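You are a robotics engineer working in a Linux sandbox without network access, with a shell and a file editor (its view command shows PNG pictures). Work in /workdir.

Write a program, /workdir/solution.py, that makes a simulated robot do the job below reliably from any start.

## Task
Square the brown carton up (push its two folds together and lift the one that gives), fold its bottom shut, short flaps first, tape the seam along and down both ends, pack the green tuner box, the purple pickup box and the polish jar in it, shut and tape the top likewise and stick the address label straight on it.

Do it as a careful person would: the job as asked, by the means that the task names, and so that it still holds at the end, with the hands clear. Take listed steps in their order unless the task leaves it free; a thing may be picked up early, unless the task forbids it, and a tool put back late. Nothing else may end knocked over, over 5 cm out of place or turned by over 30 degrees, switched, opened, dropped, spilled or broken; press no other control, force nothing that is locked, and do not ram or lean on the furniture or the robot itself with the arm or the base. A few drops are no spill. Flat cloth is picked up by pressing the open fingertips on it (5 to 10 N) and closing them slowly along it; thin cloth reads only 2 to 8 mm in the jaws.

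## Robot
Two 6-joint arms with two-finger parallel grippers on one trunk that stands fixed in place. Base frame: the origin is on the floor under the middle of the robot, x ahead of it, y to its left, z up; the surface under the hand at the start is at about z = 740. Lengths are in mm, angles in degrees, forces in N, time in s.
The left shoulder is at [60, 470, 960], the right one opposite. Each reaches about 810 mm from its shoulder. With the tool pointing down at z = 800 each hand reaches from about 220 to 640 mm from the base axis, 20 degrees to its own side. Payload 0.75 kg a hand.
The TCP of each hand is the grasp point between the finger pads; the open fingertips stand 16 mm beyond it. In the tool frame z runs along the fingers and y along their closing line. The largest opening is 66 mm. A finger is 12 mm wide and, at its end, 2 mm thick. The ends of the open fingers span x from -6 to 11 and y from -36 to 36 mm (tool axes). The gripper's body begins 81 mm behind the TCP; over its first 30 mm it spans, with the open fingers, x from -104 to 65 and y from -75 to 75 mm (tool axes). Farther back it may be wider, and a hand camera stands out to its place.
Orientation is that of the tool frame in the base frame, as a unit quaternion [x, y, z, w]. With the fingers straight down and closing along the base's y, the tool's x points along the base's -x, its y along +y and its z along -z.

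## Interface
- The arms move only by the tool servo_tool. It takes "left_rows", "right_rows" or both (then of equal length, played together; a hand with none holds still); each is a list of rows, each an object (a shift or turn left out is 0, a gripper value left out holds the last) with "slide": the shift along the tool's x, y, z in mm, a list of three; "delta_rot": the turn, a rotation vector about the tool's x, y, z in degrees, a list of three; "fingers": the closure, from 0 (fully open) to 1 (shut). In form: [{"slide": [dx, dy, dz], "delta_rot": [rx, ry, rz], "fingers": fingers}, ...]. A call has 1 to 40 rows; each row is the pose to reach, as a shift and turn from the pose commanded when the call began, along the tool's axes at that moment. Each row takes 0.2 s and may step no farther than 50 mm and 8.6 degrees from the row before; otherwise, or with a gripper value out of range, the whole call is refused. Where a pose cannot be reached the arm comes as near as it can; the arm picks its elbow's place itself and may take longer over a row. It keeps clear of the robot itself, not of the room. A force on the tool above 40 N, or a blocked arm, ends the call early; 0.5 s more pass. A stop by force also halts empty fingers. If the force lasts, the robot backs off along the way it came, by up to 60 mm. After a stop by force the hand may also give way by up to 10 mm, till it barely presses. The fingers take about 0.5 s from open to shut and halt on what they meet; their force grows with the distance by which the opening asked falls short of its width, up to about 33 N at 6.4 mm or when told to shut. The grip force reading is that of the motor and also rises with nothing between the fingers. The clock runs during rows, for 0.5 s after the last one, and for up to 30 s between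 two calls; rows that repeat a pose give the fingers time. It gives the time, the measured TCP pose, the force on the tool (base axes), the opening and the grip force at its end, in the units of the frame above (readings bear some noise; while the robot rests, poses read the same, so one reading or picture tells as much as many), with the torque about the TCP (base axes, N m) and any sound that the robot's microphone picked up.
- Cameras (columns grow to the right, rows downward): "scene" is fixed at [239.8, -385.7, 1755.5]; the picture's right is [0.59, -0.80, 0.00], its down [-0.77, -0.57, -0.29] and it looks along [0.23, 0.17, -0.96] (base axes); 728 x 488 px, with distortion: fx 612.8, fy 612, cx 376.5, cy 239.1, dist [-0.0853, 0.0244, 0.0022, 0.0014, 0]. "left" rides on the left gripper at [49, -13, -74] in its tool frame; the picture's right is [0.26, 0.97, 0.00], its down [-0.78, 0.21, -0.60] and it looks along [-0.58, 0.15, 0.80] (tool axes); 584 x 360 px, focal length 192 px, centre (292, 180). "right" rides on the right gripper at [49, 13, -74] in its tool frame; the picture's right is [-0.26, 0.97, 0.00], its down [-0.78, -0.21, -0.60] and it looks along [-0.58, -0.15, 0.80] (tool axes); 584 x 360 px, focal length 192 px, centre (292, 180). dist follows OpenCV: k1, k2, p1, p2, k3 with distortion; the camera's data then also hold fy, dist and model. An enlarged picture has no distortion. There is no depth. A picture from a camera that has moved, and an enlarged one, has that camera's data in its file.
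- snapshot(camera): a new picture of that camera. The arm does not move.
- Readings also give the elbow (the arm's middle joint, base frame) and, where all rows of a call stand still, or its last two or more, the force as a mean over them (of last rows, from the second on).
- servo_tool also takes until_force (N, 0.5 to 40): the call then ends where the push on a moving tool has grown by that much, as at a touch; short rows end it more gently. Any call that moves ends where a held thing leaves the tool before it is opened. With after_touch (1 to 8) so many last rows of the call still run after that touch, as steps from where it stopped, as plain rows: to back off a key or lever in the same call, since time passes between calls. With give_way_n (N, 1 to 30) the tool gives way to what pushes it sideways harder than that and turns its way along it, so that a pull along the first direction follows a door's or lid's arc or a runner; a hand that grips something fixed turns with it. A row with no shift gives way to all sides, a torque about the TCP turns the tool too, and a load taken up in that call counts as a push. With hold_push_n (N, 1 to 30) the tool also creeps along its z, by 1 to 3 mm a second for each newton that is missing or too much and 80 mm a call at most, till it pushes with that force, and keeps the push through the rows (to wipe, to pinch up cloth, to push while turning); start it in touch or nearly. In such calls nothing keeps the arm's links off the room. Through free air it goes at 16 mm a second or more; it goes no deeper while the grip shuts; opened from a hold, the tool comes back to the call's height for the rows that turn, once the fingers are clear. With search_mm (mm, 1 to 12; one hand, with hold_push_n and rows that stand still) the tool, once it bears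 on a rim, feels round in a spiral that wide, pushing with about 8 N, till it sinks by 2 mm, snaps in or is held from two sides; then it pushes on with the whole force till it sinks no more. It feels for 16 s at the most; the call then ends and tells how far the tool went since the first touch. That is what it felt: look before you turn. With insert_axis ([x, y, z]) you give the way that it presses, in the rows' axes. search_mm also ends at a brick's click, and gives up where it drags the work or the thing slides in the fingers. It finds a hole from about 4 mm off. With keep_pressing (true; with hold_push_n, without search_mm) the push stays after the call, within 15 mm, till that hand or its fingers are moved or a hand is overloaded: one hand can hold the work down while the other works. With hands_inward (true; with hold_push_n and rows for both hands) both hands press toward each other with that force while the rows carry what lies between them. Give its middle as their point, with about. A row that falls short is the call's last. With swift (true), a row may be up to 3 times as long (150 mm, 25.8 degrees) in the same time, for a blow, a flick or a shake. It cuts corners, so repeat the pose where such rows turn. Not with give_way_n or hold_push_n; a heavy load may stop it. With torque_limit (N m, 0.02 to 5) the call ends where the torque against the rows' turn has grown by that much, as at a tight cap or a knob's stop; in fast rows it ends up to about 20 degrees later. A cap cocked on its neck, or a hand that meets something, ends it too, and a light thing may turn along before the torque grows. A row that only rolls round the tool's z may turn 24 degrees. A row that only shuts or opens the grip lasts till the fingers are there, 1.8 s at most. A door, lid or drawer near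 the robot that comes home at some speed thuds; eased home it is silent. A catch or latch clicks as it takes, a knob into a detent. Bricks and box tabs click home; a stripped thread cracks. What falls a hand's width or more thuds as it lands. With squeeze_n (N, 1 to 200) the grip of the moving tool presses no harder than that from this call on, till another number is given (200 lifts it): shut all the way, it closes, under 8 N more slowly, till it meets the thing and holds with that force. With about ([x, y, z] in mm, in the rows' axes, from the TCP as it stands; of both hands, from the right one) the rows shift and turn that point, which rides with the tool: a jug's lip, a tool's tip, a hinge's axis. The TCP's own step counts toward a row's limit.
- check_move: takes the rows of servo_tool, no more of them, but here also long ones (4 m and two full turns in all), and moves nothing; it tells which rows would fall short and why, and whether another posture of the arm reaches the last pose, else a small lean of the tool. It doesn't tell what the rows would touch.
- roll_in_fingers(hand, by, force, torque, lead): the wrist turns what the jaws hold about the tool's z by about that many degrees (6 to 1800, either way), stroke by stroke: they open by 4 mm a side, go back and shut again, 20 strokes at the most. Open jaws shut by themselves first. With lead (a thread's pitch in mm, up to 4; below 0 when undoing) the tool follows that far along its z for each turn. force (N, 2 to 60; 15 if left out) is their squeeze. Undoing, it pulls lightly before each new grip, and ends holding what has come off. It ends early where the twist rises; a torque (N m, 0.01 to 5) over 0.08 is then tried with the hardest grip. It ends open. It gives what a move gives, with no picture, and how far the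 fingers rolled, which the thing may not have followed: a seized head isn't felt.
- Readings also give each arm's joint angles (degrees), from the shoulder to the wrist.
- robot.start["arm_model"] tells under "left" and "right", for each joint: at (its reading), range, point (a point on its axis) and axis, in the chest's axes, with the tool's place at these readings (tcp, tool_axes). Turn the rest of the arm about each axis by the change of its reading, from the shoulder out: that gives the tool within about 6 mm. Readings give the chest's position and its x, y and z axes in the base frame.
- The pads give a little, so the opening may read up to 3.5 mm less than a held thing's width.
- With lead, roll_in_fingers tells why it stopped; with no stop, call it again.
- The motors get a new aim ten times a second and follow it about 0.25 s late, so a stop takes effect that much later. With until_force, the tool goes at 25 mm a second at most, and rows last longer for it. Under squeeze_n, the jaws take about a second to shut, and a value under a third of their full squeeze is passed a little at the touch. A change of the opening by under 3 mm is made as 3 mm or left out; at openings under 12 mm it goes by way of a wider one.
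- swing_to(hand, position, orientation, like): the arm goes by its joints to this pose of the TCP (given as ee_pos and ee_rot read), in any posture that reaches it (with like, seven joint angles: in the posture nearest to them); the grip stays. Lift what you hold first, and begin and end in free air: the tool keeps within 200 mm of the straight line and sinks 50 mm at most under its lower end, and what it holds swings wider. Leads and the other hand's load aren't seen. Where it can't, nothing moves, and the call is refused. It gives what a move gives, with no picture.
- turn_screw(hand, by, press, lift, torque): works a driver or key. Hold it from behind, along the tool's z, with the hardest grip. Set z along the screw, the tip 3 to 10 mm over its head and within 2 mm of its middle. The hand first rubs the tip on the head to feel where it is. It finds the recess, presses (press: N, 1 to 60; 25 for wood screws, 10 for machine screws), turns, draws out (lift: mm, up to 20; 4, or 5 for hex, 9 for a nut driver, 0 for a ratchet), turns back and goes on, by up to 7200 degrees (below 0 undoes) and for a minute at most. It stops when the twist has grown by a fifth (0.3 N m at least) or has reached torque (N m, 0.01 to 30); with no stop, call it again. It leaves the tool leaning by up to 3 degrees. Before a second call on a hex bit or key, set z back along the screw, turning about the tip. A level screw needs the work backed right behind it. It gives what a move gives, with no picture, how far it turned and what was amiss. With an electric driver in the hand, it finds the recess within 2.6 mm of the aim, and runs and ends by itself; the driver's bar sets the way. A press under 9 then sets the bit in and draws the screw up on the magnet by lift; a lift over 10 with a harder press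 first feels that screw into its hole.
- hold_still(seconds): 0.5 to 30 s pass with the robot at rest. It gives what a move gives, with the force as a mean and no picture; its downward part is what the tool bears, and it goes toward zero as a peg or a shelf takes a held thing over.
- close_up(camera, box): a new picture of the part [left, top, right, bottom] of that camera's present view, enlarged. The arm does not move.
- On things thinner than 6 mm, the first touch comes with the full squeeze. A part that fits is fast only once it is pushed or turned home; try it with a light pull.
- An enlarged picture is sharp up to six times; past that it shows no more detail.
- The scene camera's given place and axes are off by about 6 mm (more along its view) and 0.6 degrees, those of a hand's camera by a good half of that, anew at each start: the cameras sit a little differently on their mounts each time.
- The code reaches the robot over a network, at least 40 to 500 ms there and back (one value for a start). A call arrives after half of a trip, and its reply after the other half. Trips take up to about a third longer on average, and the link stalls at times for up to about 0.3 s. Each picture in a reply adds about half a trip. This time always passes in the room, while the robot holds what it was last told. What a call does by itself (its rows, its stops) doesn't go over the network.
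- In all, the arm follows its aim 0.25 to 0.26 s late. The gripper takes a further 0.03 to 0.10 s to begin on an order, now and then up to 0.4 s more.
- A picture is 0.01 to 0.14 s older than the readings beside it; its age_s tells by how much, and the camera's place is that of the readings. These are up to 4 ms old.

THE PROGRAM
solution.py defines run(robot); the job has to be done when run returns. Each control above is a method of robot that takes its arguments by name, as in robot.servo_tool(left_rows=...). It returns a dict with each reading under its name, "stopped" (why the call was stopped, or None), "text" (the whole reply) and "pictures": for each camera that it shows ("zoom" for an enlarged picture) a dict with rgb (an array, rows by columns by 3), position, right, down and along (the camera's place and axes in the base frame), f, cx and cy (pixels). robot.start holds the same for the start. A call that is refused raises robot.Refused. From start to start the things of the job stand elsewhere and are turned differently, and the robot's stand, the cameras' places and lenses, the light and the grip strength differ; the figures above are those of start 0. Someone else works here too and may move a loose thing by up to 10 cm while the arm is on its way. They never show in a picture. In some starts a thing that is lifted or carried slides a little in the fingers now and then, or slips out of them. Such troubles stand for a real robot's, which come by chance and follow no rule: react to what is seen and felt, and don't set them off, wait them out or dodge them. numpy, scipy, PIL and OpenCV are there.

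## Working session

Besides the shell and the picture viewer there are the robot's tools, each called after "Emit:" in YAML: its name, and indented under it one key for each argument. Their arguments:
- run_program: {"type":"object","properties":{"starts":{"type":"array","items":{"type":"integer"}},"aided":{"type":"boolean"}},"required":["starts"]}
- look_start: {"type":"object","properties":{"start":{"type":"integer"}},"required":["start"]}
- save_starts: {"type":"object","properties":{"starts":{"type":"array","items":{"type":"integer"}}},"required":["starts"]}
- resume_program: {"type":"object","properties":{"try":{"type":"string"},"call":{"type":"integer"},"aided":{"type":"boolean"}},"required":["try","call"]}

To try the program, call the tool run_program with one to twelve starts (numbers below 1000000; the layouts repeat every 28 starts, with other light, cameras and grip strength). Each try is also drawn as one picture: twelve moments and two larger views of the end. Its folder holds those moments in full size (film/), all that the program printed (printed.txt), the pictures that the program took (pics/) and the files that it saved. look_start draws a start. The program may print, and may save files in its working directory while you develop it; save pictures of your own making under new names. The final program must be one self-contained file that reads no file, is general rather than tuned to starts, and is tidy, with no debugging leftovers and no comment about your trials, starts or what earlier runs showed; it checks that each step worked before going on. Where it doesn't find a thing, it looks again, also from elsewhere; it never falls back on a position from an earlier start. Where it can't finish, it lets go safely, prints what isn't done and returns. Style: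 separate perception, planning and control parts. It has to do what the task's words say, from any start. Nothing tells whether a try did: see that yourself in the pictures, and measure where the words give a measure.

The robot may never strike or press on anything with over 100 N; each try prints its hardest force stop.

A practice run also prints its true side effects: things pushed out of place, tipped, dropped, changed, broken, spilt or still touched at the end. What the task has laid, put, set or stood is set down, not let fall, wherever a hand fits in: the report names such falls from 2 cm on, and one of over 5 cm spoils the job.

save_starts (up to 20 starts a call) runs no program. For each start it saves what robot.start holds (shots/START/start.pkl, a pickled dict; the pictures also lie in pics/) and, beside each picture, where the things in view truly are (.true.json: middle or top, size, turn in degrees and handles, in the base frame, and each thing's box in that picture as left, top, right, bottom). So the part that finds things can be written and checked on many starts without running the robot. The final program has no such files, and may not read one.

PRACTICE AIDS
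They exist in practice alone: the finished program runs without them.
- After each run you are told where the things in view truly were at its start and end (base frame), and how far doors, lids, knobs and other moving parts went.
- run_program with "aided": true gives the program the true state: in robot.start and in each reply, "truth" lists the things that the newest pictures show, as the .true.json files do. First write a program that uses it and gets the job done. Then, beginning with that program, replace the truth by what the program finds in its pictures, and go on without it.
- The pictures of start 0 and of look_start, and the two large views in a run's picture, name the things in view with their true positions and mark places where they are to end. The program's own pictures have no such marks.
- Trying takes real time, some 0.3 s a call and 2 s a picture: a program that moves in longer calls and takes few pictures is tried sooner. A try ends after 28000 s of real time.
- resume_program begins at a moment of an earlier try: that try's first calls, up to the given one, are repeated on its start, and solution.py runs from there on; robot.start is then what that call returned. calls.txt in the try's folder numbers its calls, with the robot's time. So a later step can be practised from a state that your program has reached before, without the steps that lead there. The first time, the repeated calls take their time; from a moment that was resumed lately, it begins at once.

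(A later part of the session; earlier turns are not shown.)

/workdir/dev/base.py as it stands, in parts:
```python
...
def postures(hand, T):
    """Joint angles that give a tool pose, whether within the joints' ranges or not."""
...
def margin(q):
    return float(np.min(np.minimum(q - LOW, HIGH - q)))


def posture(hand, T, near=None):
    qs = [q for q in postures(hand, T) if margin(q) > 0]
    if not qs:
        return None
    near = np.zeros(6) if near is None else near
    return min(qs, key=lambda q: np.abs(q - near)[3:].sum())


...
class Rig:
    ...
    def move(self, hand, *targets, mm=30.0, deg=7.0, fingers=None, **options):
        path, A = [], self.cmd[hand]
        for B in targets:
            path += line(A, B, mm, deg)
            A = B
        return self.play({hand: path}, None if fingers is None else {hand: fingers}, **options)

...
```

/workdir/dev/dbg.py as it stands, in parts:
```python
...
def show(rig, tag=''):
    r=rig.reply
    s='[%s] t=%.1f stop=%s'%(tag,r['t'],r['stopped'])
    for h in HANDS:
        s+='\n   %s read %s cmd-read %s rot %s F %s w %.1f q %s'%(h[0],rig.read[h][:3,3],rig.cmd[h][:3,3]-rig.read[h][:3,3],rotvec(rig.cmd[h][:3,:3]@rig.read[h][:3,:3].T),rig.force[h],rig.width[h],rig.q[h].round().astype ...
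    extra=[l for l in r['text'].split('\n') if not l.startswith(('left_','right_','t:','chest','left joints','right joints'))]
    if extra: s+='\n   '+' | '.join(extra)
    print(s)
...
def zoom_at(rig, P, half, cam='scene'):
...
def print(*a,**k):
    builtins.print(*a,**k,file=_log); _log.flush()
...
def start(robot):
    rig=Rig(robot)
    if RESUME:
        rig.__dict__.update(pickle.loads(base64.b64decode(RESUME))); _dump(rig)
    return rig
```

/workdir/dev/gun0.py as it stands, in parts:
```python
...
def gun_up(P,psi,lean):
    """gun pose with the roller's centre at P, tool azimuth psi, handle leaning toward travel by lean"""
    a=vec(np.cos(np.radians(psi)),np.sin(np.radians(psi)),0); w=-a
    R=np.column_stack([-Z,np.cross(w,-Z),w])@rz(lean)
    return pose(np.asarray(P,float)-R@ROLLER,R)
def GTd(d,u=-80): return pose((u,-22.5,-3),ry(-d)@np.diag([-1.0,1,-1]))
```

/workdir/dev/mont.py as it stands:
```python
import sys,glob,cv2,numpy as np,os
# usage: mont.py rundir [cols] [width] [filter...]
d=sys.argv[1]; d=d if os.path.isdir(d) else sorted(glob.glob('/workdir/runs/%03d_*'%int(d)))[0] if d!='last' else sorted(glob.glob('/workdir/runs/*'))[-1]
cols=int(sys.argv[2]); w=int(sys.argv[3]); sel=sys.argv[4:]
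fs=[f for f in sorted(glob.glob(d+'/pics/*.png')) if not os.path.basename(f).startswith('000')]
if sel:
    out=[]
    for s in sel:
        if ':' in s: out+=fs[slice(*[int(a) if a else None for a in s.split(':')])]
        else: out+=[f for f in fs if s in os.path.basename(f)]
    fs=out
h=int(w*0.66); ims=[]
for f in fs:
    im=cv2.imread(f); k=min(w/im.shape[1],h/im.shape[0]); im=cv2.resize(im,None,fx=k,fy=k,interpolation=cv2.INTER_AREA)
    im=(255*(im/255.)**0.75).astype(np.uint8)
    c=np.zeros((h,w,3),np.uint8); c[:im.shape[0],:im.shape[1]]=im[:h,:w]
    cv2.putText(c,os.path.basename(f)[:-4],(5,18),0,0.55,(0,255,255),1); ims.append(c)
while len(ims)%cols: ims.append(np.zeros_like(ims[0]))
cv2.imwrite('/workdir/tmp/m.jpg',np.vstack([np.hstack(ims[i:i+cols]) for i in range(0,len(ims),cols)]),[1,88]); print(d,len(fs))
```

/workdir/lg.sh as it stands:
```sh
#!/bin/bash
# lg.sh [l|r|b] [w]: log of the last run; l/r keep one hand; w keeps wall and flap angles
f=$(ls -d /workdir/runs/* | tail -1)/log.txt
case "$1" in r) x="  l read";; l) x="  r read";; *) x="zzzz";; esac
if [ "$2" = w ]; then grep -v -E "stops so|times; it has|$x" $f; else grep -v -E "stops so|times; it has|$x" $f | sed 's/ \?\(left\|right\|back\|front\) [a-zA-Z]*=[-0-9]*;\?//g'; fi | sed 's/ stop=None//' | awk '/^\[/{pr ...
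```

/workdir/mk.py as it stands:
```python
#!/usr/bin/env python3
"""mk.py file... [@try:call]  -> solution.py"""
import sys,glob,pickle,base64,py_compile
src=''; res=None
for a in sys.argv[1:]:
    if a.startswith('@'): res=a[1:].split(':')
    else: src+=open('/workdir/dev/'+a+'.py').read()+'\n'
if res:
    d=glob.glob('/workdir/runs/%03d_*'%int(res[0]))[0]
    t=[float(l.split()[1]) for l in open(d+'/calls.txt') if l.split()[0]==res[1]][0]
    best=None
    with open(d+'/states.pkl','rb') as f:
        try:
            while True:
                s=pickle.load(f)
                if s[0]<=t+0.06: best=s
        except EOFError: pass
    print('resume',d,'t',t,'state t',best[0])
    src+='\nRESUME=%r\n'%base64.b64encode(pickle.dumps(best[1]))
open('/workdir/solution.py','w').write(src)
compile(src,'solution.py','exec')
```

View /workdir/tmp/m.jpg

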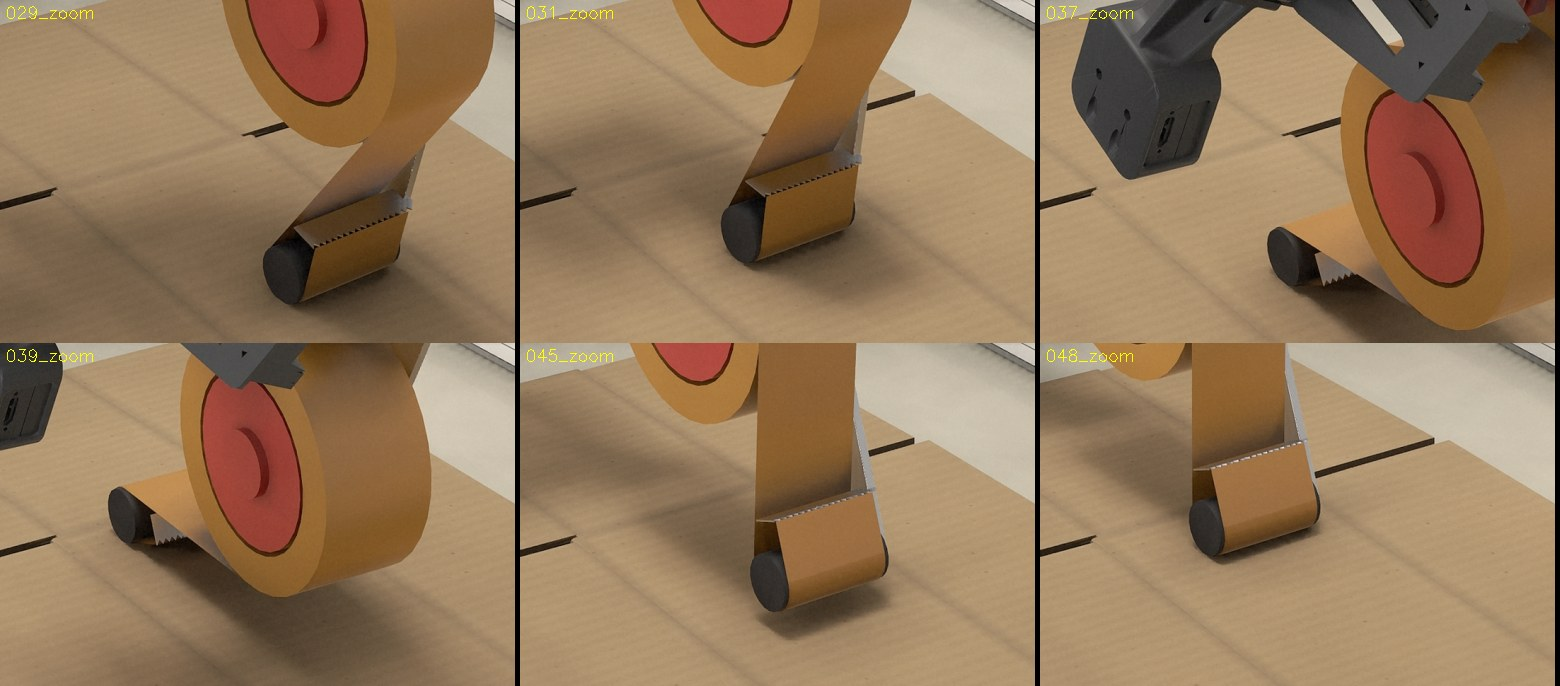

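```bash
cd /workdir; cat > dev/e3.py <<'EOF'
def run(robot):
    rig=start(robot)
    K=GTd(29)
    def at(x,y,z,lean=10): return gun_up((x,y,z),0,lean)@K
    for x,y,z in ((555,-300,748),(445,-130,748),(340,-300,748),(445,-455,738)):
        if posture('right',at(x,y,z)) is None or margin(postures('right',at(x,y,z))[0])<3: print('skip',x,y); continue
        rig.move('right',at(x,y,815),mm=15,deg=3); show(rig,'above')
        rig.move('right',at(x,y,z),mm=5); show(rig,'down')
        rig.move('right',at(x,y+70,z),mm=5); show(rig,'drag')
        zoom_at(rig,(x,y+30,790),80)
        rig.move('right',at(x,y+70,815),mm=8); show(rig,'lift')
EOF
./mk.py base dbg gun0 e3 @12:18
```

```text
resume /workdir/runs/012_start4 t 29.1 state t 28.5
```

Emit:
resume_program:
  try: "012_start4"
  call: 18
  aided: true

```text
start 4: the program ran to its end; ended at 85 s after 21 calls; force stops 0; side effects: pc gun is still touched; picture: runs/015_start4/film.png
truly, at the start (base frame, mm): brown carton middle [445.0, -115.0, 742.0], turned -90.0 degrees; green tuner box middle [444.0, 108.0, 757.0], turned 102.0 degrees; brown carton inside top [400.0, -115.0, 828.0], turned -90.0 degrees; purple pickup box middle [332.0, 126.0, 759.0], turned 155.0 degrees; polish jar middle [353.0, 249.0, 761.0], turned -56.0 degrees; address label middle [516.0, 125.0, 815.0], turned -90.0 degrees; label feeder middle [576.0, 125.0, 777.0], turned -90.0 degrees; brown carton left bottom flap middle [355.0, -80.0, 749.0], turned to 0.0 degrees (shut 90.0, open 0.0); brown carton front bottom flap middle [351.0, -115.0, 742.0], turned to 0.0 degrees (shut 90.0, open 0.0); brown carton back bottom flap middle [351.0, -285.0, 752.0], turned to 0.0 degrees (shut 90.0, open 0.0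); brown carton left wall middle [445.0, -80.0, 749.0], turned to 2.0 degrees (shut 90.0, open 0.0); brown carton back wall middle [445.0, -285.0, 752.0], turned to 178.0 degrees (shut 90.0, open 0.0); brown carton right bottom flap middle [355.0, -320.0, 745.0], turned to -0.0 degrees (shut 90.0, open 0.0); brown carton right wall middle [445.0, -320.0, 745.0], turned to 2.0 degrees (shut 90.0, open 0.0); brown carton left top flap middle [535.0, -80.0, 749.0], turned to 0.0 degrees (shut 90.0, open 0.0); brown carton front top flap middle [539.0, -115.0, 742.0], turned to 0.0 degrees (shut 90.0, open 0.0)
truly, at the end (base frame, mm): brown carton middle [444.0, -102.0, 742.0], turned -89.0 degrees; green tuner box middle [444.0, 108.0, 757.0], turned 102.0 degrees; brown carton inside top [399.0, -102.0, 828.0], turned -89.0 degrees; purple pickup box middle [332.0, 126.0, 759.0], turned 155.0 degrees; polish jar middle [353.0, 249.0, 761.0], turned -56.0 degrees; address label middle [516.0, 125.0, 815.0], turned -90.0 degrees; red tape gun middle [435.0, -419.0, 945.0], turned -107.0 degrees; brown carton right wall middle [446.0, -307.0, 745.0], turned to 2.0 degrees (shut 90.0, open 0.0); brown carton back wall middle [446.0, -271.0, 752.0], turned to 178.0 degrees (shut 90.0, open 0.0); brown carton right bottom flap middle [356.0, -307.0, 745.0], turned to -0.0 degrees (shut 90.0, open 0.0); brown carton right top flap middle [536.0, -306.0, 745.0], turned to -0.1 degrees (shut 90.0, open 0.0); brown carton back bottom flap middle [352.0, -272.0, 751.0], turned to 0.4 degrees (shut 90.0, open 0.0); brown carton back top flap middle [539.0, -271.0, 751.0], turned to 0.4 degrees (shut 90.0, open 0.0); label feeder middle [576.0, 125.0, 777.0], turned -90.0 degrees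; brown carton left bottom flap middle [354.0, -67.0, 749.0], turned to 0.0 degrees (shut 90.0, open 0.0); brown carton left wall middle [444.0, -66.0, 749.0], turned to 2.0 degrees (shut 90.0, open 0.0)
truly, parts that move: brown carton left bottom flap turns from 90 (shut) to 0 (open) degrees: 0 at the start, 0 to 0 on the way, 0 at the end; brown carton front bottom flap turns from 90 (shut) to 0 (open) degrees: 0 at the start, 0 to 0 on the way, 0 at the end; brown carton back bottom flap turns from 90 (shut) to 0 (open) degrees: 0 at the start, 0 to 0.4 on the way, 0.4 at the end; brown carton left wall turns from 90 (shut) to 0 (open) degrees: 2 at the start, 2 to 2 on the way, 2 at the end; brown carton back wall turns from 90 (shut) to 0 (open) degrees: 178 at the start, 178 to 178 on the way, 178 at the end; brown carton right bottom flap turns from 90 (shut) to 0 (open) degrees: -0 at the start, -0 to -0 on the way, -0 at the end; brown carton right wall turns from 90 (shut) to 0 (open) degrees: 2 at the start, 2 to 2 on the way, 2 at the end; brown carton left top flap turns from 90 (shut) to 0 (open) degrees: 0 at the start, 0 to 0 on the way, 0 at the end
```

```bash
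cd /workdir; ./lg.sh r | grep -v -E "above|lift"; python3 dev/mont.py last 4 390 -4:
```

```text
[down] t=35.8   r read [ 561.1 -304.3  955.7] cmd-read [ -3.1  -2.6 -17.9] rot [-1.4  1.8 -0.1] F [ 2.7  1.4 12. ] w 21.8 q [  29   15  114 -103   30  -68]
[drag] t=39.5   r read [ 560.6 -241.1  955.5] cmd-read [ -2.6   4.2 -17.7] rot [ 0.4  1.9 -0.4] F [-6.4 -8.9 10.3] w 21.8 q [ 37  21 105 -92  37 -77]
   truth: C [445.0, -115.0, 746.0] yaw -90.0 tilt 2; red tape gun [556.0, -267.0, 914.0] yaw -86.0 tilt 90;
[down] t=48.9   r read [ 451.  -135.7  956.3] cmd-read [ -3.   -1.2 -18.5] rot [-1.   1.7 -0.1] F [ 0.4  2.6 12.2] w 21.8 q [ 59  21 104 -80  54 -75]
[drag] t=52.4   r read [451.5 -69.6 953.9] cmd-read [ -3.5   2.7 -16.1] rot [-0.6  1.6 -0.2] F [ -4.6 -13.3   7.3] w 21.8 q [ 63  31  88 -74  59 -82]
   truth: C [445.0, -115.0, 742.0] yaw -90.0 tilt 0; red tape gun [445.0, -94.0, 911.0] yaw -89.0 tilt 90;
[down] t=63.1   r read [ 346.1 -302.1  953.9] cmd-read [ -3.1  -4.8 -16.1] rot [-1.3  2.1 -0.4] F [ 0.5 -0.9 18.1] w 21.8 q [ 59 -10 147 -90  53 -58]
[drag] t=66.9   r read [ 347.7 -238.8  955.4] cmd-read [ -4.7   1.9 -17.6] rot [ 0.1  2.6 -0.8] F [ -1.6 -12.8  16.8] w 21.8 q [ 66   0 136 -84  59 -61]
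   truth: C [445.0, -115.0, 746.0] yaw -90.0 tilt 2; red tape gun [342.0, -264.0, 914.0] yaw -90.0 tilt 89;
[down] t=77.8   r read [ 452.5 -461.1  944.4] cmd-read [ -4.5  -0.8 -16.6] rot [-1.1  2.9  0.4] F [-0.3 -1.6 17.8] w 21.8 q [   7   -6  147 -156   27  -26]
[drag] t=81.4   r read [ 450.4 -394.5  943.9] cmd-read [ -2.4   2.6 -16.1] rot [ 0.1  2.5 -0.2] F [-8.2 -8.2 14.4] w 21.8 q [  24   -4  144 -127   33  -45]
   truth: C [444.0, -102.0, 742.0] yaw -89.0 tilt 0; red tape gun [444.0, -419.0, 901.0] yaw -90.0 tilt 89;
/workdir/runs/015_start4 4
```

View /workdir/tmp/m.jpg

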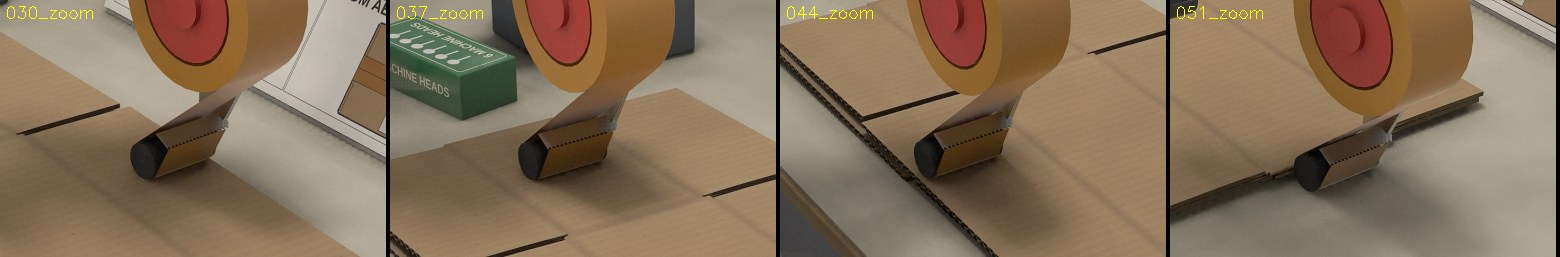

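```bash
cd /workdir; ls; ls dev runs; cat dev/base.py; cat dev/dbg.py; cat mk.py; cat lg.sh; cat dev/gun0.py
```

```text
__pycache__
dev
lg.sh
mk.py
mk.sh
pics
runs
shots
solution.py
start0
tmp
dev:
base.py
camerr.py
dbg.py
e1.py
e2.py
e3.py
gun0.py
gungeo.py
mont.py

runs:
003_start0
004_start4
005_start4
006_start4
007_start4
008_start4
009_start4
010_start4
011_start4
012_start4
013_start4
014_start4
015_start4
import numpy as np
import cv2
from scipy.optimize import least_squares
from scipy.spatial.transform import Rotation

HANDS = ('left', 'right')
SIDE = {'left': 1.0, 'right': -1.0}
TABLE = 740.0
X, Y, Z = np.eye(3)


def vec(*a):
    return np.array(a, float)


def unit(v):
    v = np.asarray(v, float)
    return v / np.linalg.norm(v)


def rot(axis, deg):
    return Rotation.from_rotvec(unit(axis) * np.radians(deg)).as_matrix()


def rotvec(R):
    return np.degrees(Rotation.from_matrix(R).as_rotvec())


def from_rotvec(v):
    return Rotation.from_rotvec(np.radians(v)).as_matrix()


def pose(p=(0, 0, 0), R=None):
    T = np.eye(4)
    T[:3, 3] = p
    if R is not None:
        T[:3, :3] = R
    return T


def inv(T):
    return pose(-T[:3, :3].T @ T[:3, 3], T[:3, :3].T)


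def apply(T, P):
    return np.asarray(P, float) @ T[:3, :3].T + T[:3, 3]


def shifted(T, d):
    return pose(T[:3, 3] + d, T[:3, :3])


def aim(along, closing):
    """Tool axes with the fingers along one direction and the jaws' line nearest to another."""
    z = unit(along)
    y = unit(np.asarray(closing, float) - z * np.dot(closing, z))
    return np.column_stack([np.cross(y, z), y, z])


def blend(A, B, t):
    return pose(A[:3, 3] * (1 - t) + B[:3, 3] * t,
                A[:3, :3] @ from_rotvec(t * rotvec(A[:3, :3].T @ B[:3, :3])))


def gap(A, B):
    return np.linalg.norm(A[:3, 3] - B[:3, 3]), np.linalg.norm(rotvec(A[:3, :3].T @ B[:3, :3]))


LOW = vec(-175, -104, 2, -175, -105, -175)
HIGH = vec(175, 70, 178, 175, 126, 175)
UPPER, FORE, HAND = vec(60, 0, 300), 300.0, 200.0


def rz(d):
    c, s = np.cos(np.radians(d)), np.sin(np.radians(d))
    return np.array([[c, -s, 0], [s, c, 0], [0, 0, 1.0]])


def ry(d):
    c, s = np.cos(np.radians(d)), np.sin(np.radians(d))
    return np.array([[c, 0, s], [0, 1.0, 0], [-s, 0, c]])


def links(hand, q):
    """Frames of the upper arm, the forearm, the wrist and the tool."""
    s = SIDE[hand]
    base = rz(-s * q[0])
    upper = pose((60, 470 * s, 960), base @ ry(q[1]))
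    fore = pose(apply(upper, UPPER), base @ ry(q[1] + q[2]))
    wrist = pose(apply(fore, (0, 0, FORE)), fore[:3, :3] @ rz(-s * q[3]) @ ry(q[4]))
    tool = pose(apply(wrist, (0, 0, HAND)), wrist[:3, :3] @ rz(-s * q[5]))
    return upper, fore, wrist, tool


def forward(hand, q):
    return links(hand, q)[3]


def postures(hand, T):
    """Joint angles that give a tool pose, whether within the joints' ranges or not."""
    s = SIDE[hand]
    w = T[:3, 3] - HAND * T[:3, 2] - (60, 470 * s, 960)
    q1 = -s * np.degrees(np.arctan2(w[1], w[0]))
    r, a = np.hypot(w[0], w[1]), np.linalg.norm(UPPER)
    d = np.hypot(r, w[2])
    c = (d * d - a * a - FORE * FORE) / (2 * a * FORE)
    if abs(c) > 1:
        return []
    bend = np.arccos(c)
    lean = np.arctan2(r, w[2]) - np.arctan2(FORE * np.sin(bend), a + FORE * np.cos(bend))
    crank = np.arctan2(UPPER[0], UPPER[2])
    q2, q3 = np.degrees(lean - crank), np.degrees(bend + crank)
    M = (rz(-s * q1) @ ry(q2 + q3)).T @ T[:3, :3]
    out = []
    for k in (1, -1):
        q5 = k * np.degrees(np.arccos(np.clip(M[2, 2], -1, 1)))
        q4 = np.degrees(np.arctan2(k * M[1, 2], k * M[0, 2]))
        q6 = np.degrees(np.arctan2(k * M[2, 1], -k * M[2, 0]))
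        out.append(vec(q1, q2, q3, -s * q4, q5, -s * q6))
    return out


def margin(q):
    return float(np.min(np.minimum(q - LOW, HIGH - q)))


def posture(hand, T, near=None):
    qs = [q for q in postures(hand, T) if margin(q) > 0]
    if not qs:
        return None
    near = np.zeros(6) if near is None else near
    return min(qs, key=lambda q: np.abs(q - near)[3:].sum())


def line(A, B, mm=30.0, deg=7.0):
    d, a = gap(A, B)
    n = max(1, int(np.ceil(max(d / mm, a / deg))))
    return [blend(A, B, (i + 1) / n) for i in range(n)]


class Rig:
    def __init__(self, robot):
        self.robot = robot
        self.take(robot.start)
        self.cmd = {h: self.read[h].copy() for h in HANDS}

    def take(self, r):
        self.reply = r
        self.read = {h: pose(r[h + '_ee_pos'], Rotation.from_quat(r[h + '_ee_rot']).as_matrix()) for h in HANDS}
        self.q = {h: np.delete(np.array(r[h + '_joint angles'], float), 2) for h in HANDS}
        self.read = {h: pose(self.read[h][:3, 3], forward(h, self.q[h])[:3, :3]) for h in HANDS}
        self.force = {h: np.array(r.get(h + '_mean force', r[h + '_force']), float) for h in HANDS}
        self.width = {h: r[h + '_grip_width'] for h in HANDS}
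        return r

    def play(self, paths, fingers=None, **options):
        n = max(len(p) for p in paths.values())
        paths = {h: list(p) + [p[-1]] * (n - len(p)) for h, p in paths.items()}
        for first in range(0, n, 40):
            rows = {}
            for h, p in paths.items():
                back = inv(self.cmd[h])
                rows[h + '_rows'] = []
                for T in p[first:first + 40]:
                    D = back @ T
                    row = {'slide': D[:3, 3].tolist(), 'delta_rot': rotvec(D[:3, :3]).tolist()}
                    if fingers and h in fingers:
                        row['fingers'] = float(fingers[h])
                    rows[h + '_rows'].append(row)
            r = self.take(self.robot.servo_tool(**rows, **options))
            for h, p in paths.items():
                self.cmd[h] = self.read[h].copy() if r['stopped'] else p[first:first + 40][-1].copy()
            if r['stopped']:
                break
        return r

    def move(self, hand, *targets, mm=30.0, deg=7.0, fingers=None, **options):
        path, A = [], self.cmd[hand]
        for B in targets:
            path += line(A, B, mm, deg)
            A = B
        return self.play({hand: path}, None if fingers is None else {hand: fingers}, **options)

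    def both(self, L, R, mm=30.0, deg=7.0, fingers=None, **options):
        n = max(len(line(self.cmd['left'], L, mm, deg)), len(line(self.cmd['right'], R, mm, deg)))
        return self.play({h: [blend(self.cmd[h], T, (i + 1) / n) for i in range(n)] for h, T in (('left', L), ('right', R))}, fingers, **options)

    def grip(self, hand, closure, rows=3, **options):
        return self.play({hand: [self.cmd[hand]] * rows}, {hand: closure}, **options)

    def swing(self, hand, T, like=None):
        extra = {} if like is None else {'like': np.insert(like, 2, 0.0).tolist()}
        r = self.take(self.robot.swing_to(hand=hand, position=T[:3, 3].tolist(),
                                          orientation=Rotation.from_matrix(T[:3, :3]).as_quat().tolist(), **extra))
        self.cmd[hand] = self.read[hand].copy() if r['stopped'] else T.copy()
        return r

    def settle(self, hand, T, times=2):
        for _ in range(times):
            e = T[:3, 3] - self.read[hand][:3, 3]
            if np.linalg.norm(e) < 1.0:
                break
            self.move(hand, pose(self.cmd[hand][:3, 3] + e, T[:3, :3] @ self.read[hand][:3, :3].T @ self.cmd[hand][:3, :3]))


def tip_pose(P, R):
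    """The tool pose that has the fingertips' middle at P."""
    return pose(np.asarray(P, float) - 16.0 * R[:, 2], R)


def joint_line(hand, qa, qb, deg=5.0):
    n = max(1, int(np.ceil(np.abs(qb - qa).max() / deg)))
    while True:
        path = [forward(hand, qa + (qb - qa) * i / n) for i in range(n + 1)]
        if all(d < 45 and a < 8 for d, a in (gap(A, B) for A, B in zip(path, path[1:]))):
            return path[1:]
        n += 1
import pickle, time
np.set_printoptions(precision=1, suppress=True, linewidth=200)
def show(rig, tag=''):
    r=rig.reply
    s='[%s] t=%.1f stop=%s'%(tag,r['t'],r['stopped'])
    for h in HANDS:
        s+='\n   %s read %s cmd-read %s rot %s F %s w %.1f q %s'%(h[0],rig.read[h][:3,3],rig.cmd[h][:3,3]-rig.read[h][:3,3],rotvec(rig.cmd[h][:3,:3]@rig.read[h][:3,:3].T),rig.force[h],rig.width[h],rig.q[h].round().astype(int))
    extra=[l for l in r['text'].split('\n') if not l.startswith(('left_','right_','t:','chest','left joints','right joints'))]
    if extra: s+='\n   '+' | '.join(extra)
    print(s)
def truth(r, full=False):
    o=[]
    for t in r.get('truth',[]) if isinstance(r.get('truth'),list) else r.get('truth',{}).get('things',[]):
        n=t['name'].replace('brown carton','C')
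        if 'now' in t: o.append('%s=%d'%(n.replace('C ','').replace(' flap','').replace('bottom','B').replace('top','T'),t['now']))
        elif n in('C','red tape gun') or full: o.append('%s %s yaw %s tilt %s'%(n,t.get('centre'),t.get('yaw'),t.get('tilt')))
    print('   truth:','; '.join(o))
def snap(rig, cam='scene', box=None):
    r=rig.robot.snapshot(camera=cam) if box is None else rig.robot.close_up(camera=cam,box=list(box))
    truth(r)
    return r
def zoom_at(rig, P, half, cam='scene'):
    p=rig.robot.start['pictures']['scene'] if cam=='scene' and 'scene' in rig.robot.start.get('pictures',{}) else None
    if p is None:
        if cam=='scene':
            if not hasattr(rig,'_sc'): rig._sc=rig.robot.snapshot(camera='scene')['pictures']['scene']
            p=rig._sc
    d=np.asarray(P,float)-p['position']; z=d@p['along']
    u=p['cx']+p['f']*(d@p['right'])/z; v=p['cy']+p['f']*(d@p['down'])/z; h=half*p['f']/z
    H,W=p['rgb'].shape[:2]
    return snap(rig,cam,[int(max(0,u-1.49*h)),int(max(0,v-h)),int(min(W,u+1.49*h)),int(min(H,v+h))])
import sys, builtins
_log=open('log.txt','w')
def print(*a,**k):
    builtins.print(*a,**k,file=_log); _log.flush()
def tilt(d,a): return unit(-Z*np.cos(np.radians(a))+unit(d)*np.sin(np.radians(a)))
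def resync(rig):
    for h in HANDS:
        pass
import base64
RESUME=None
_states=open('states.pkl','wb')
def _dump(rig):
    pickle.dump((rig.reply['t'],{k:v for k,v in rig.__dict__.items() if k not in('robot','reply','_sc','read','q','force','width')}),_states); _states.flush()
def _wrap(name):
    f=getattr(Rig,name)
    def g(self,*a,**k):
        r=f(self,*a,**k); _dump(self); return r
    setattr(Rig,name,g)
_wrap('play'); _wrap('swing')
def start(robot):
    rig=Rig(robot)
    if RESUME:
        rig.__dict__.update(pickle.loads(base64.b64decode(RESUME))); _dump(rig)
    return rig
#!/usr/bin/env python3
"""mk.py file... [@try:call]  -> solution.py"""
import sys,glob,pickle,base64,py_compile
src=''; res=None
for a in sys.argv[1:]:
    if a.startswith('@'): res=a[1:].split(':')
    else: src+=open('/workdir/dev/'+a+'.py').read()+'\n'
if res:
    d=glob.glob('/workdir/runs/%03d_*'%int(res[0]))[0]
    t=[float(l.split()[1]) for l in open(d+'/calls.txt') if l.split()[0]==res[1]][0]
    best=None
    with open(d+'/states.pkl','rb') as f:
        try:
            while True:
                s=pickle.load(f)
                if s[0]<=t+0.06: best=s
        except EOFError: pass
    print('resume',d,'t',t,'state t',best[0])
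    src+='\nRESUME=%r\n'%base64.b64encode(pickle.dumps(best[1]))
open('/workdir/solution.py','w').write(src)
compile(src,'solution.py','exec')
#!/bin/bash
# lg.sh [l|r|b] [w]: log of the last run; l/r keep one hand; w keeps wall and flap angles
f=$(ls -d /workdir/runs/* | tail -1)/log.txt
case "$1" in r) x="  l read";; l) x="  r read";; *) x="zzzz";; esac
if [ "$2" = w ]; then grep -v -E "stops so|times; it has|$x" $f; else grep -v -E "stops so|times; it has|$x" $f | sed 's/ \?\(left\|right\|back\|front\) [a-zA-Z]*=[-0-9]*;\?//g'; fi | sed 's/ stop=None//' | awk '/^\[/{printf "%s",$0;next}{print}'
ROLLER=vec(105.7,-62.3,0)
GT=pose((-80,-22.5,-5),np.diag([-1.0,1,-1]))
def gun_up(P,psi,lean):
    """gun pose with the roller's centre at P, tool azimuth psi, handle leaning toward travel by lean"""
    a=vec(np.cos(np.radians(psi)),np.sin(np.radians(psi)),0); w=-a
    R=np.column_stack([-Z,np.cross(w,-Z),w])@rz(lean)
    return pose(np.asarray(P,float)-R@ROLLER,R)
def GTd(d,u=-80): return pose((u,-22.5,-3),ry(-d)@np.diag([-1.0,1,-1]))
```

View /workdir/start0/pics/000_scene.png

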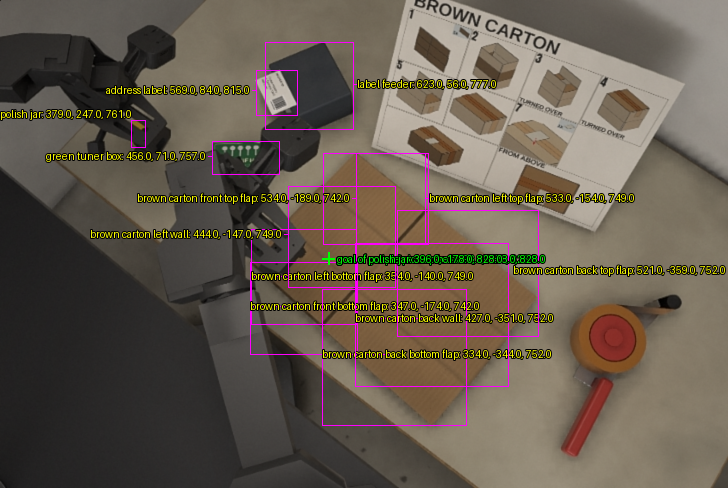

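```bash
cd /workdir; ls shots/4 shots/4/pics; python3 -c "
import json
d=json.load(open('shots/4/pics/000_scene.true.json'))
print(type(d))
if isinstance(d,dict):
    for k,v in d.items():
        if isinstance(v,list):
            for t in v: print(json.dumps(t))
        else: print(k,v)
else:
    for t in d: print(json.dumps(t))
"; cat dev/e3.py; ls runs/015_start4 runs/015_start4/pics; cat runs/015_start4/printed.txt | tail -30
```

```text
shots/4:
pics
start.pkl

shots/4/pics:
000_left.json
000_left.png
000_left.true.json
000_right.json
000_right.png
000_right.true.json
000_scene.json
000_scene.png
000_scene.true.json
<class 'dict'>
time_s 0.0
{"name": "brown carton", "centre": [445.0, -115.0, 742.0], "size": [240.0, 101.0, 4.0], "yaw": -90.0, "tilt": 0, "foot_top_z": [740.0, 743.0]}
{"name": "green tuner box", "centre": [444.0, 108.0, 757.0], "size": [115.0, 50.0, 34.0], "yaw": 102.0, "tilt": 0, "foot_top_z": [740.0, 774.0], "box": [277, 234, 325, 266]}
{"name": "brown carton inside", "top": [400.0, -115.0, 828.0], "size": [228.0, 158.0], "yaw": -90.0}
{"name": "purple pickup box", "centre": [332.0, 126.0, 759.0], "size": [90.0, 52.0, 38.0], "yaw": 155.0, "tilt": 0, "foot_top_z": [740.0, 778.0], "box": [230, 243, 273, 269]}
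{"name": "polish jar", "centre": [353.0, 249.0, 761.0], "size": [52.0, 52.0, 42.0], "yaw": -56.0, "tilt": 0, "foot_top_z": [740.0, 782.0], "box": [229, 225, 252, 246]}
{"name": "address label", "centre": [516.0, 125.0, 815.0], "size": [76.0, 46.0, 0.0], "yaw": -90.0, "tilt": 0, "foot_top_z": [815.0, 816.0], "box": [308, 211, 340, 224]}
{"name": "label feeder", "centre": [576.0, 125.0, 777.0], "size": [120.0, 118.0, 75.0], "yaw": -90.0, "tilt": 0, "foot_top_z": [740.0, 815.0], "box": [315, 204, 380, 254]}
{"name": "brown carton left bottom flap", "centre": [355.0, -80.0, 749.0], "handles": [[320.0, -107.0, 750.0]], "moves": "turns", "axis": [0.0, -1.0, 0.03], "pivot": [398.0, -80.0, 749.0], "now": 0.0, "shut_open": [90.0, 0.0], "box": [266, 274, 341, 314]}
{"name": "brown carton front bottom flap", "centre": [351.0, -115.0, 742.0], "handles": [[316.0, -76.0, 742.0]], "moves": "turns", "axis": [0.0, 1.0, 0.0], "pivot": [394.0, -115.0, 742.0], "now": 0.0, "shut_open": [90.0, 0.0], "box": [264, 285, 335, 335]}
{"name": "brown carton back bottom flap", "centre": [351.0, -285.0, 752.0], "handles": [[316.0, -324.0, 752.0]], "moves": "turns", "axis": [0.0, -1.0, 0.0], "pivot": [394.0, -285.0, 752.0], "now": 0.0, "shut_open": [90.0, 0.0], "box": [300, 303, 412, 376]}
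{"name": "brown carton left wall", "centre": [445.0, -80.0, 749.0], "moves": "turns", "axis": [-1.0, 0.0, 0.0], "pivot": [445.0, -165.0, 750.0], "now": 2.0, "shut_open": [90.0, 0.0], "box": [302, 264, 383, 302]}
{"name": "brown carton back wall", "centre": [445.0, -285.0, 752.0], "moves": "turns", "axis": [-1.0, 0.0, 0.0], "pivot": [445.0, -405.0, 750.0], "now": 178.0, "shut_open": [90.0, 0.0], "box": [339, 289, 463, 361]}
{"name": "brown carton right bottom flap", "centre": [355.0, -320.0, 745.0], "handles": [[320.0, -293.0, 744.0]], "moves": "turns", "axis": [0.0, 1.0, -0.03], "pivot": [398.0, -320.0, 745.0], "now": -0.0, "shut_open": [90.0, 0.0], "box": [320, 335, 414, 378]}
{"name": "brown carton right wall", "centre": [445.0, -320.0, 745.0], "moves": "turns", "axis": [-1.0, 0.0, 0.0], "pivot": [445.0, -235.0, 743.0], "now": 2.0, "shut_open": [90.0, 0.0], "box": [414, 344, 461, 362]}
{"name": "brown carton left top flap", "centre": [535.0, -80.0, 749.0], "handles": [[570.0, -80.0, 749.0]], "moves": "turns", "axis": [0.0, 1.0, -0.03], "pivot": [492.0, -80.0, 749.0], "now": 0.0, "shut_open": [90.0, 0.0], "box": [342, 256, 417, 289]}
{"name": "brown carton front top flap", "centre": [539.0, -115.0, 742.0], "handles": [[574.0, -115.0, 742.0]], "moves": "turns", "axis": [0.0, -1.0, 0.0], "pivot": [496.0, -115.0, 742.0], "now": 0.0, "shut_open": [90.0, 0.0]}
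def run(robot):
    rig=start(robot)
    K=GTd(29)
    def at(x,y,z,lean=10): return gun_up((x,y,z),0,lean)@K
    for x,y,z in ((555,-300,748),(445,-130,748),(340,-300,748),(445,-455,738)):
        if posture('right',at(x,y,z)) is None or margin(postures('right',at(x,y,z))[0])<3: print('skip',x,y); continue
        rig.move('right',at(x,y,815),mm=15,deg=3); show(rig,'above')
        rig.move('right',at(x,y,z),mm=5); show(rig,'down')
        rig.move('right',at(x,y+70,z),mm=5); show(rig,'drag')
        zoom_at(rig,(x,y+30,790),80)
        rig.move('right',at(x,y+70,815),mm=8); show(rig,'lift')
runs/015_start4:
calls.txt
film
film.png
log.txt
pics
printed.txt
solution.py
states.pkl

runs/015_start4/pics:
024_zoom.json
024_zoom.png
029_scene.json
029_scene.png
030_zoom.json
030_zoom.png
037_zoom.json
037_zoom.png
044_zoom.json
044_zoom.png
051_zoom.json
051_zoom.png
```

```bash
cd /workdir; for r in runs/*; do echo $r $(ls $r/pics 2>/dev/null | grep -c png); done; ls tmp; cat dev/mont.py; cat dev/e1.py; cat dev/e2.py
```

```text
runs/003_start0 11
runs/004_start4 9
runs/005_start4 12
runs/006_start4 8
runs/007_start4 6
runs/008_start4 6
runs/009_start4 5
runs/010_start4 5
runs/011_start4 2
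runs/012_start4 10
runs/013_start4 7
runs/014_start4 8
runs/015_start4 6
m.jpg
mont0.jpg
mont1.jpg
mont2.jpg
mont3.jpg
import sys,glob,cv2,numpy as np,os
# usage: mont.py rundir [cols] [width] [filter...]
d=sys.argv[1]; d=d if os.path.isdir(d) else sorted(glob.glob('/workdir/runs/%03d_*'%int(d)))[0] if d!='last' else sorted(glob.glob('/workdir/runs/*'))[-1]
cols=int(sys.argv[2]); w=int(sys.argv[3]); sel=sys.argv[4:]
fs=[f for f in sorted(glob.glob(d+'/pics/*.png')) if not os.path.basename(f).startswith('000')]
if sel:
    out=[]
    for s in sel:
        if ':' in s: out+=fs[slice(*[int(a) if a else None for a in s.split(':')])]
        else: out+=[f for f in fs if s in os.path.basename(f)]
    fs=out
h=int(w*0.66); ims=[]
for f in fs:
    im=cv2.imread(f); k=min(w/im.shape[1],h/im.shape[0]); im=cv2.resize(im,None,fx=k,fy=k,interpolation=cv2.INTER_AREA)
    im=(255*(im/255.)**0.75).astype(np.uint8)
    c=np.zeros((h,w,3),np.uint8); c[:im.shape[0],:im.shape[1]]=im[:h,:w]
    cv2.putText(c,os.path.basename(f)[:-4],(5,18),0,0.55,(0,255,255),1); ims.append(c)
while len(ims)%cols: ims.append(np.zeros_like(ims[0]))
cv2.imwrite('/workdir/tmp/m.jpg',np.vstack([np.hstack(ims[i:i+cols]) for i in range(0,len(ims),cols)]),[1,88]); print(d,len(fs))
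def run(robot):
    rig=Rig(robot)
    cam=robot.start['pictures']['scene']['position']
    P=vec(450,-480,900); a=unit(P-cam); side=unit(np.cross(a,Z)); down=np.cross(a,side)
    for closing,name in ((-side,'y across'),(np.cross(down,-side)*-1,'x across')):
        R=aim(down,closing)
        print(name,R,posture('right',pose(P,R)))
        rig.move('right',pose(P,R),fingers=0); show(rig)
        zoom_at(rig,P-down*80,130)
        rig.grip('right',1)
        zoom_at(rig,P-down*80,130)
    D=aim(-Z,Y)
    rig.move('right',pose((420,-540,900),D),fingers=0); show(rig)
    snap(rig,'right')
    rig.move('right',pose((520,-540,850),D),fingers=0); show(rig)
    snap(rig,'right'); snap(rig,'right',(200,20,400,150))
    rig.move('right',pose((450,-250,950),D),fingers=0); show(rig)
    zoom_at(rig,(464,-541,769),100); zoom_at(rig,(590,-520,769),40)
def run(robot):
    rig=start(robot); show(rig,'resume')
    BOX=(200,150,560,390)
    T=rig.cmd['right']
    rig.move('right',shifted(T,(0,-25,25)),shifted(T,(0,-60,45)),shifted(T,(0,-90,90)),mm=5); show(rig,'up')
    snap(rig,'scene',BOX)
```

```bash
cd /workdir; ls runs/003_start0/pics/*.png; python3 dev/mont.py 3 4 400
```

```text
runs/003_start0/pics/000_left.png
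runs/003_start0/pics/000_right.png
runs/003_start0/pics/000_scene.png
runs/003_start0/pics/001_zoom.png
runs/003_start0/pics/002_zoom.png
runs/003_start0/pics/003_zoom.png
runs/003_start0/pics/004_zoom.png
runs/003_start0/pics/005_zoom.png
runs/003_start0/pics/006_zoom.png
runs/003_start0/pics/007_zoom.png
runs/003_start0/pics/011_right.png
/workdir/runs/003_start0 8
```

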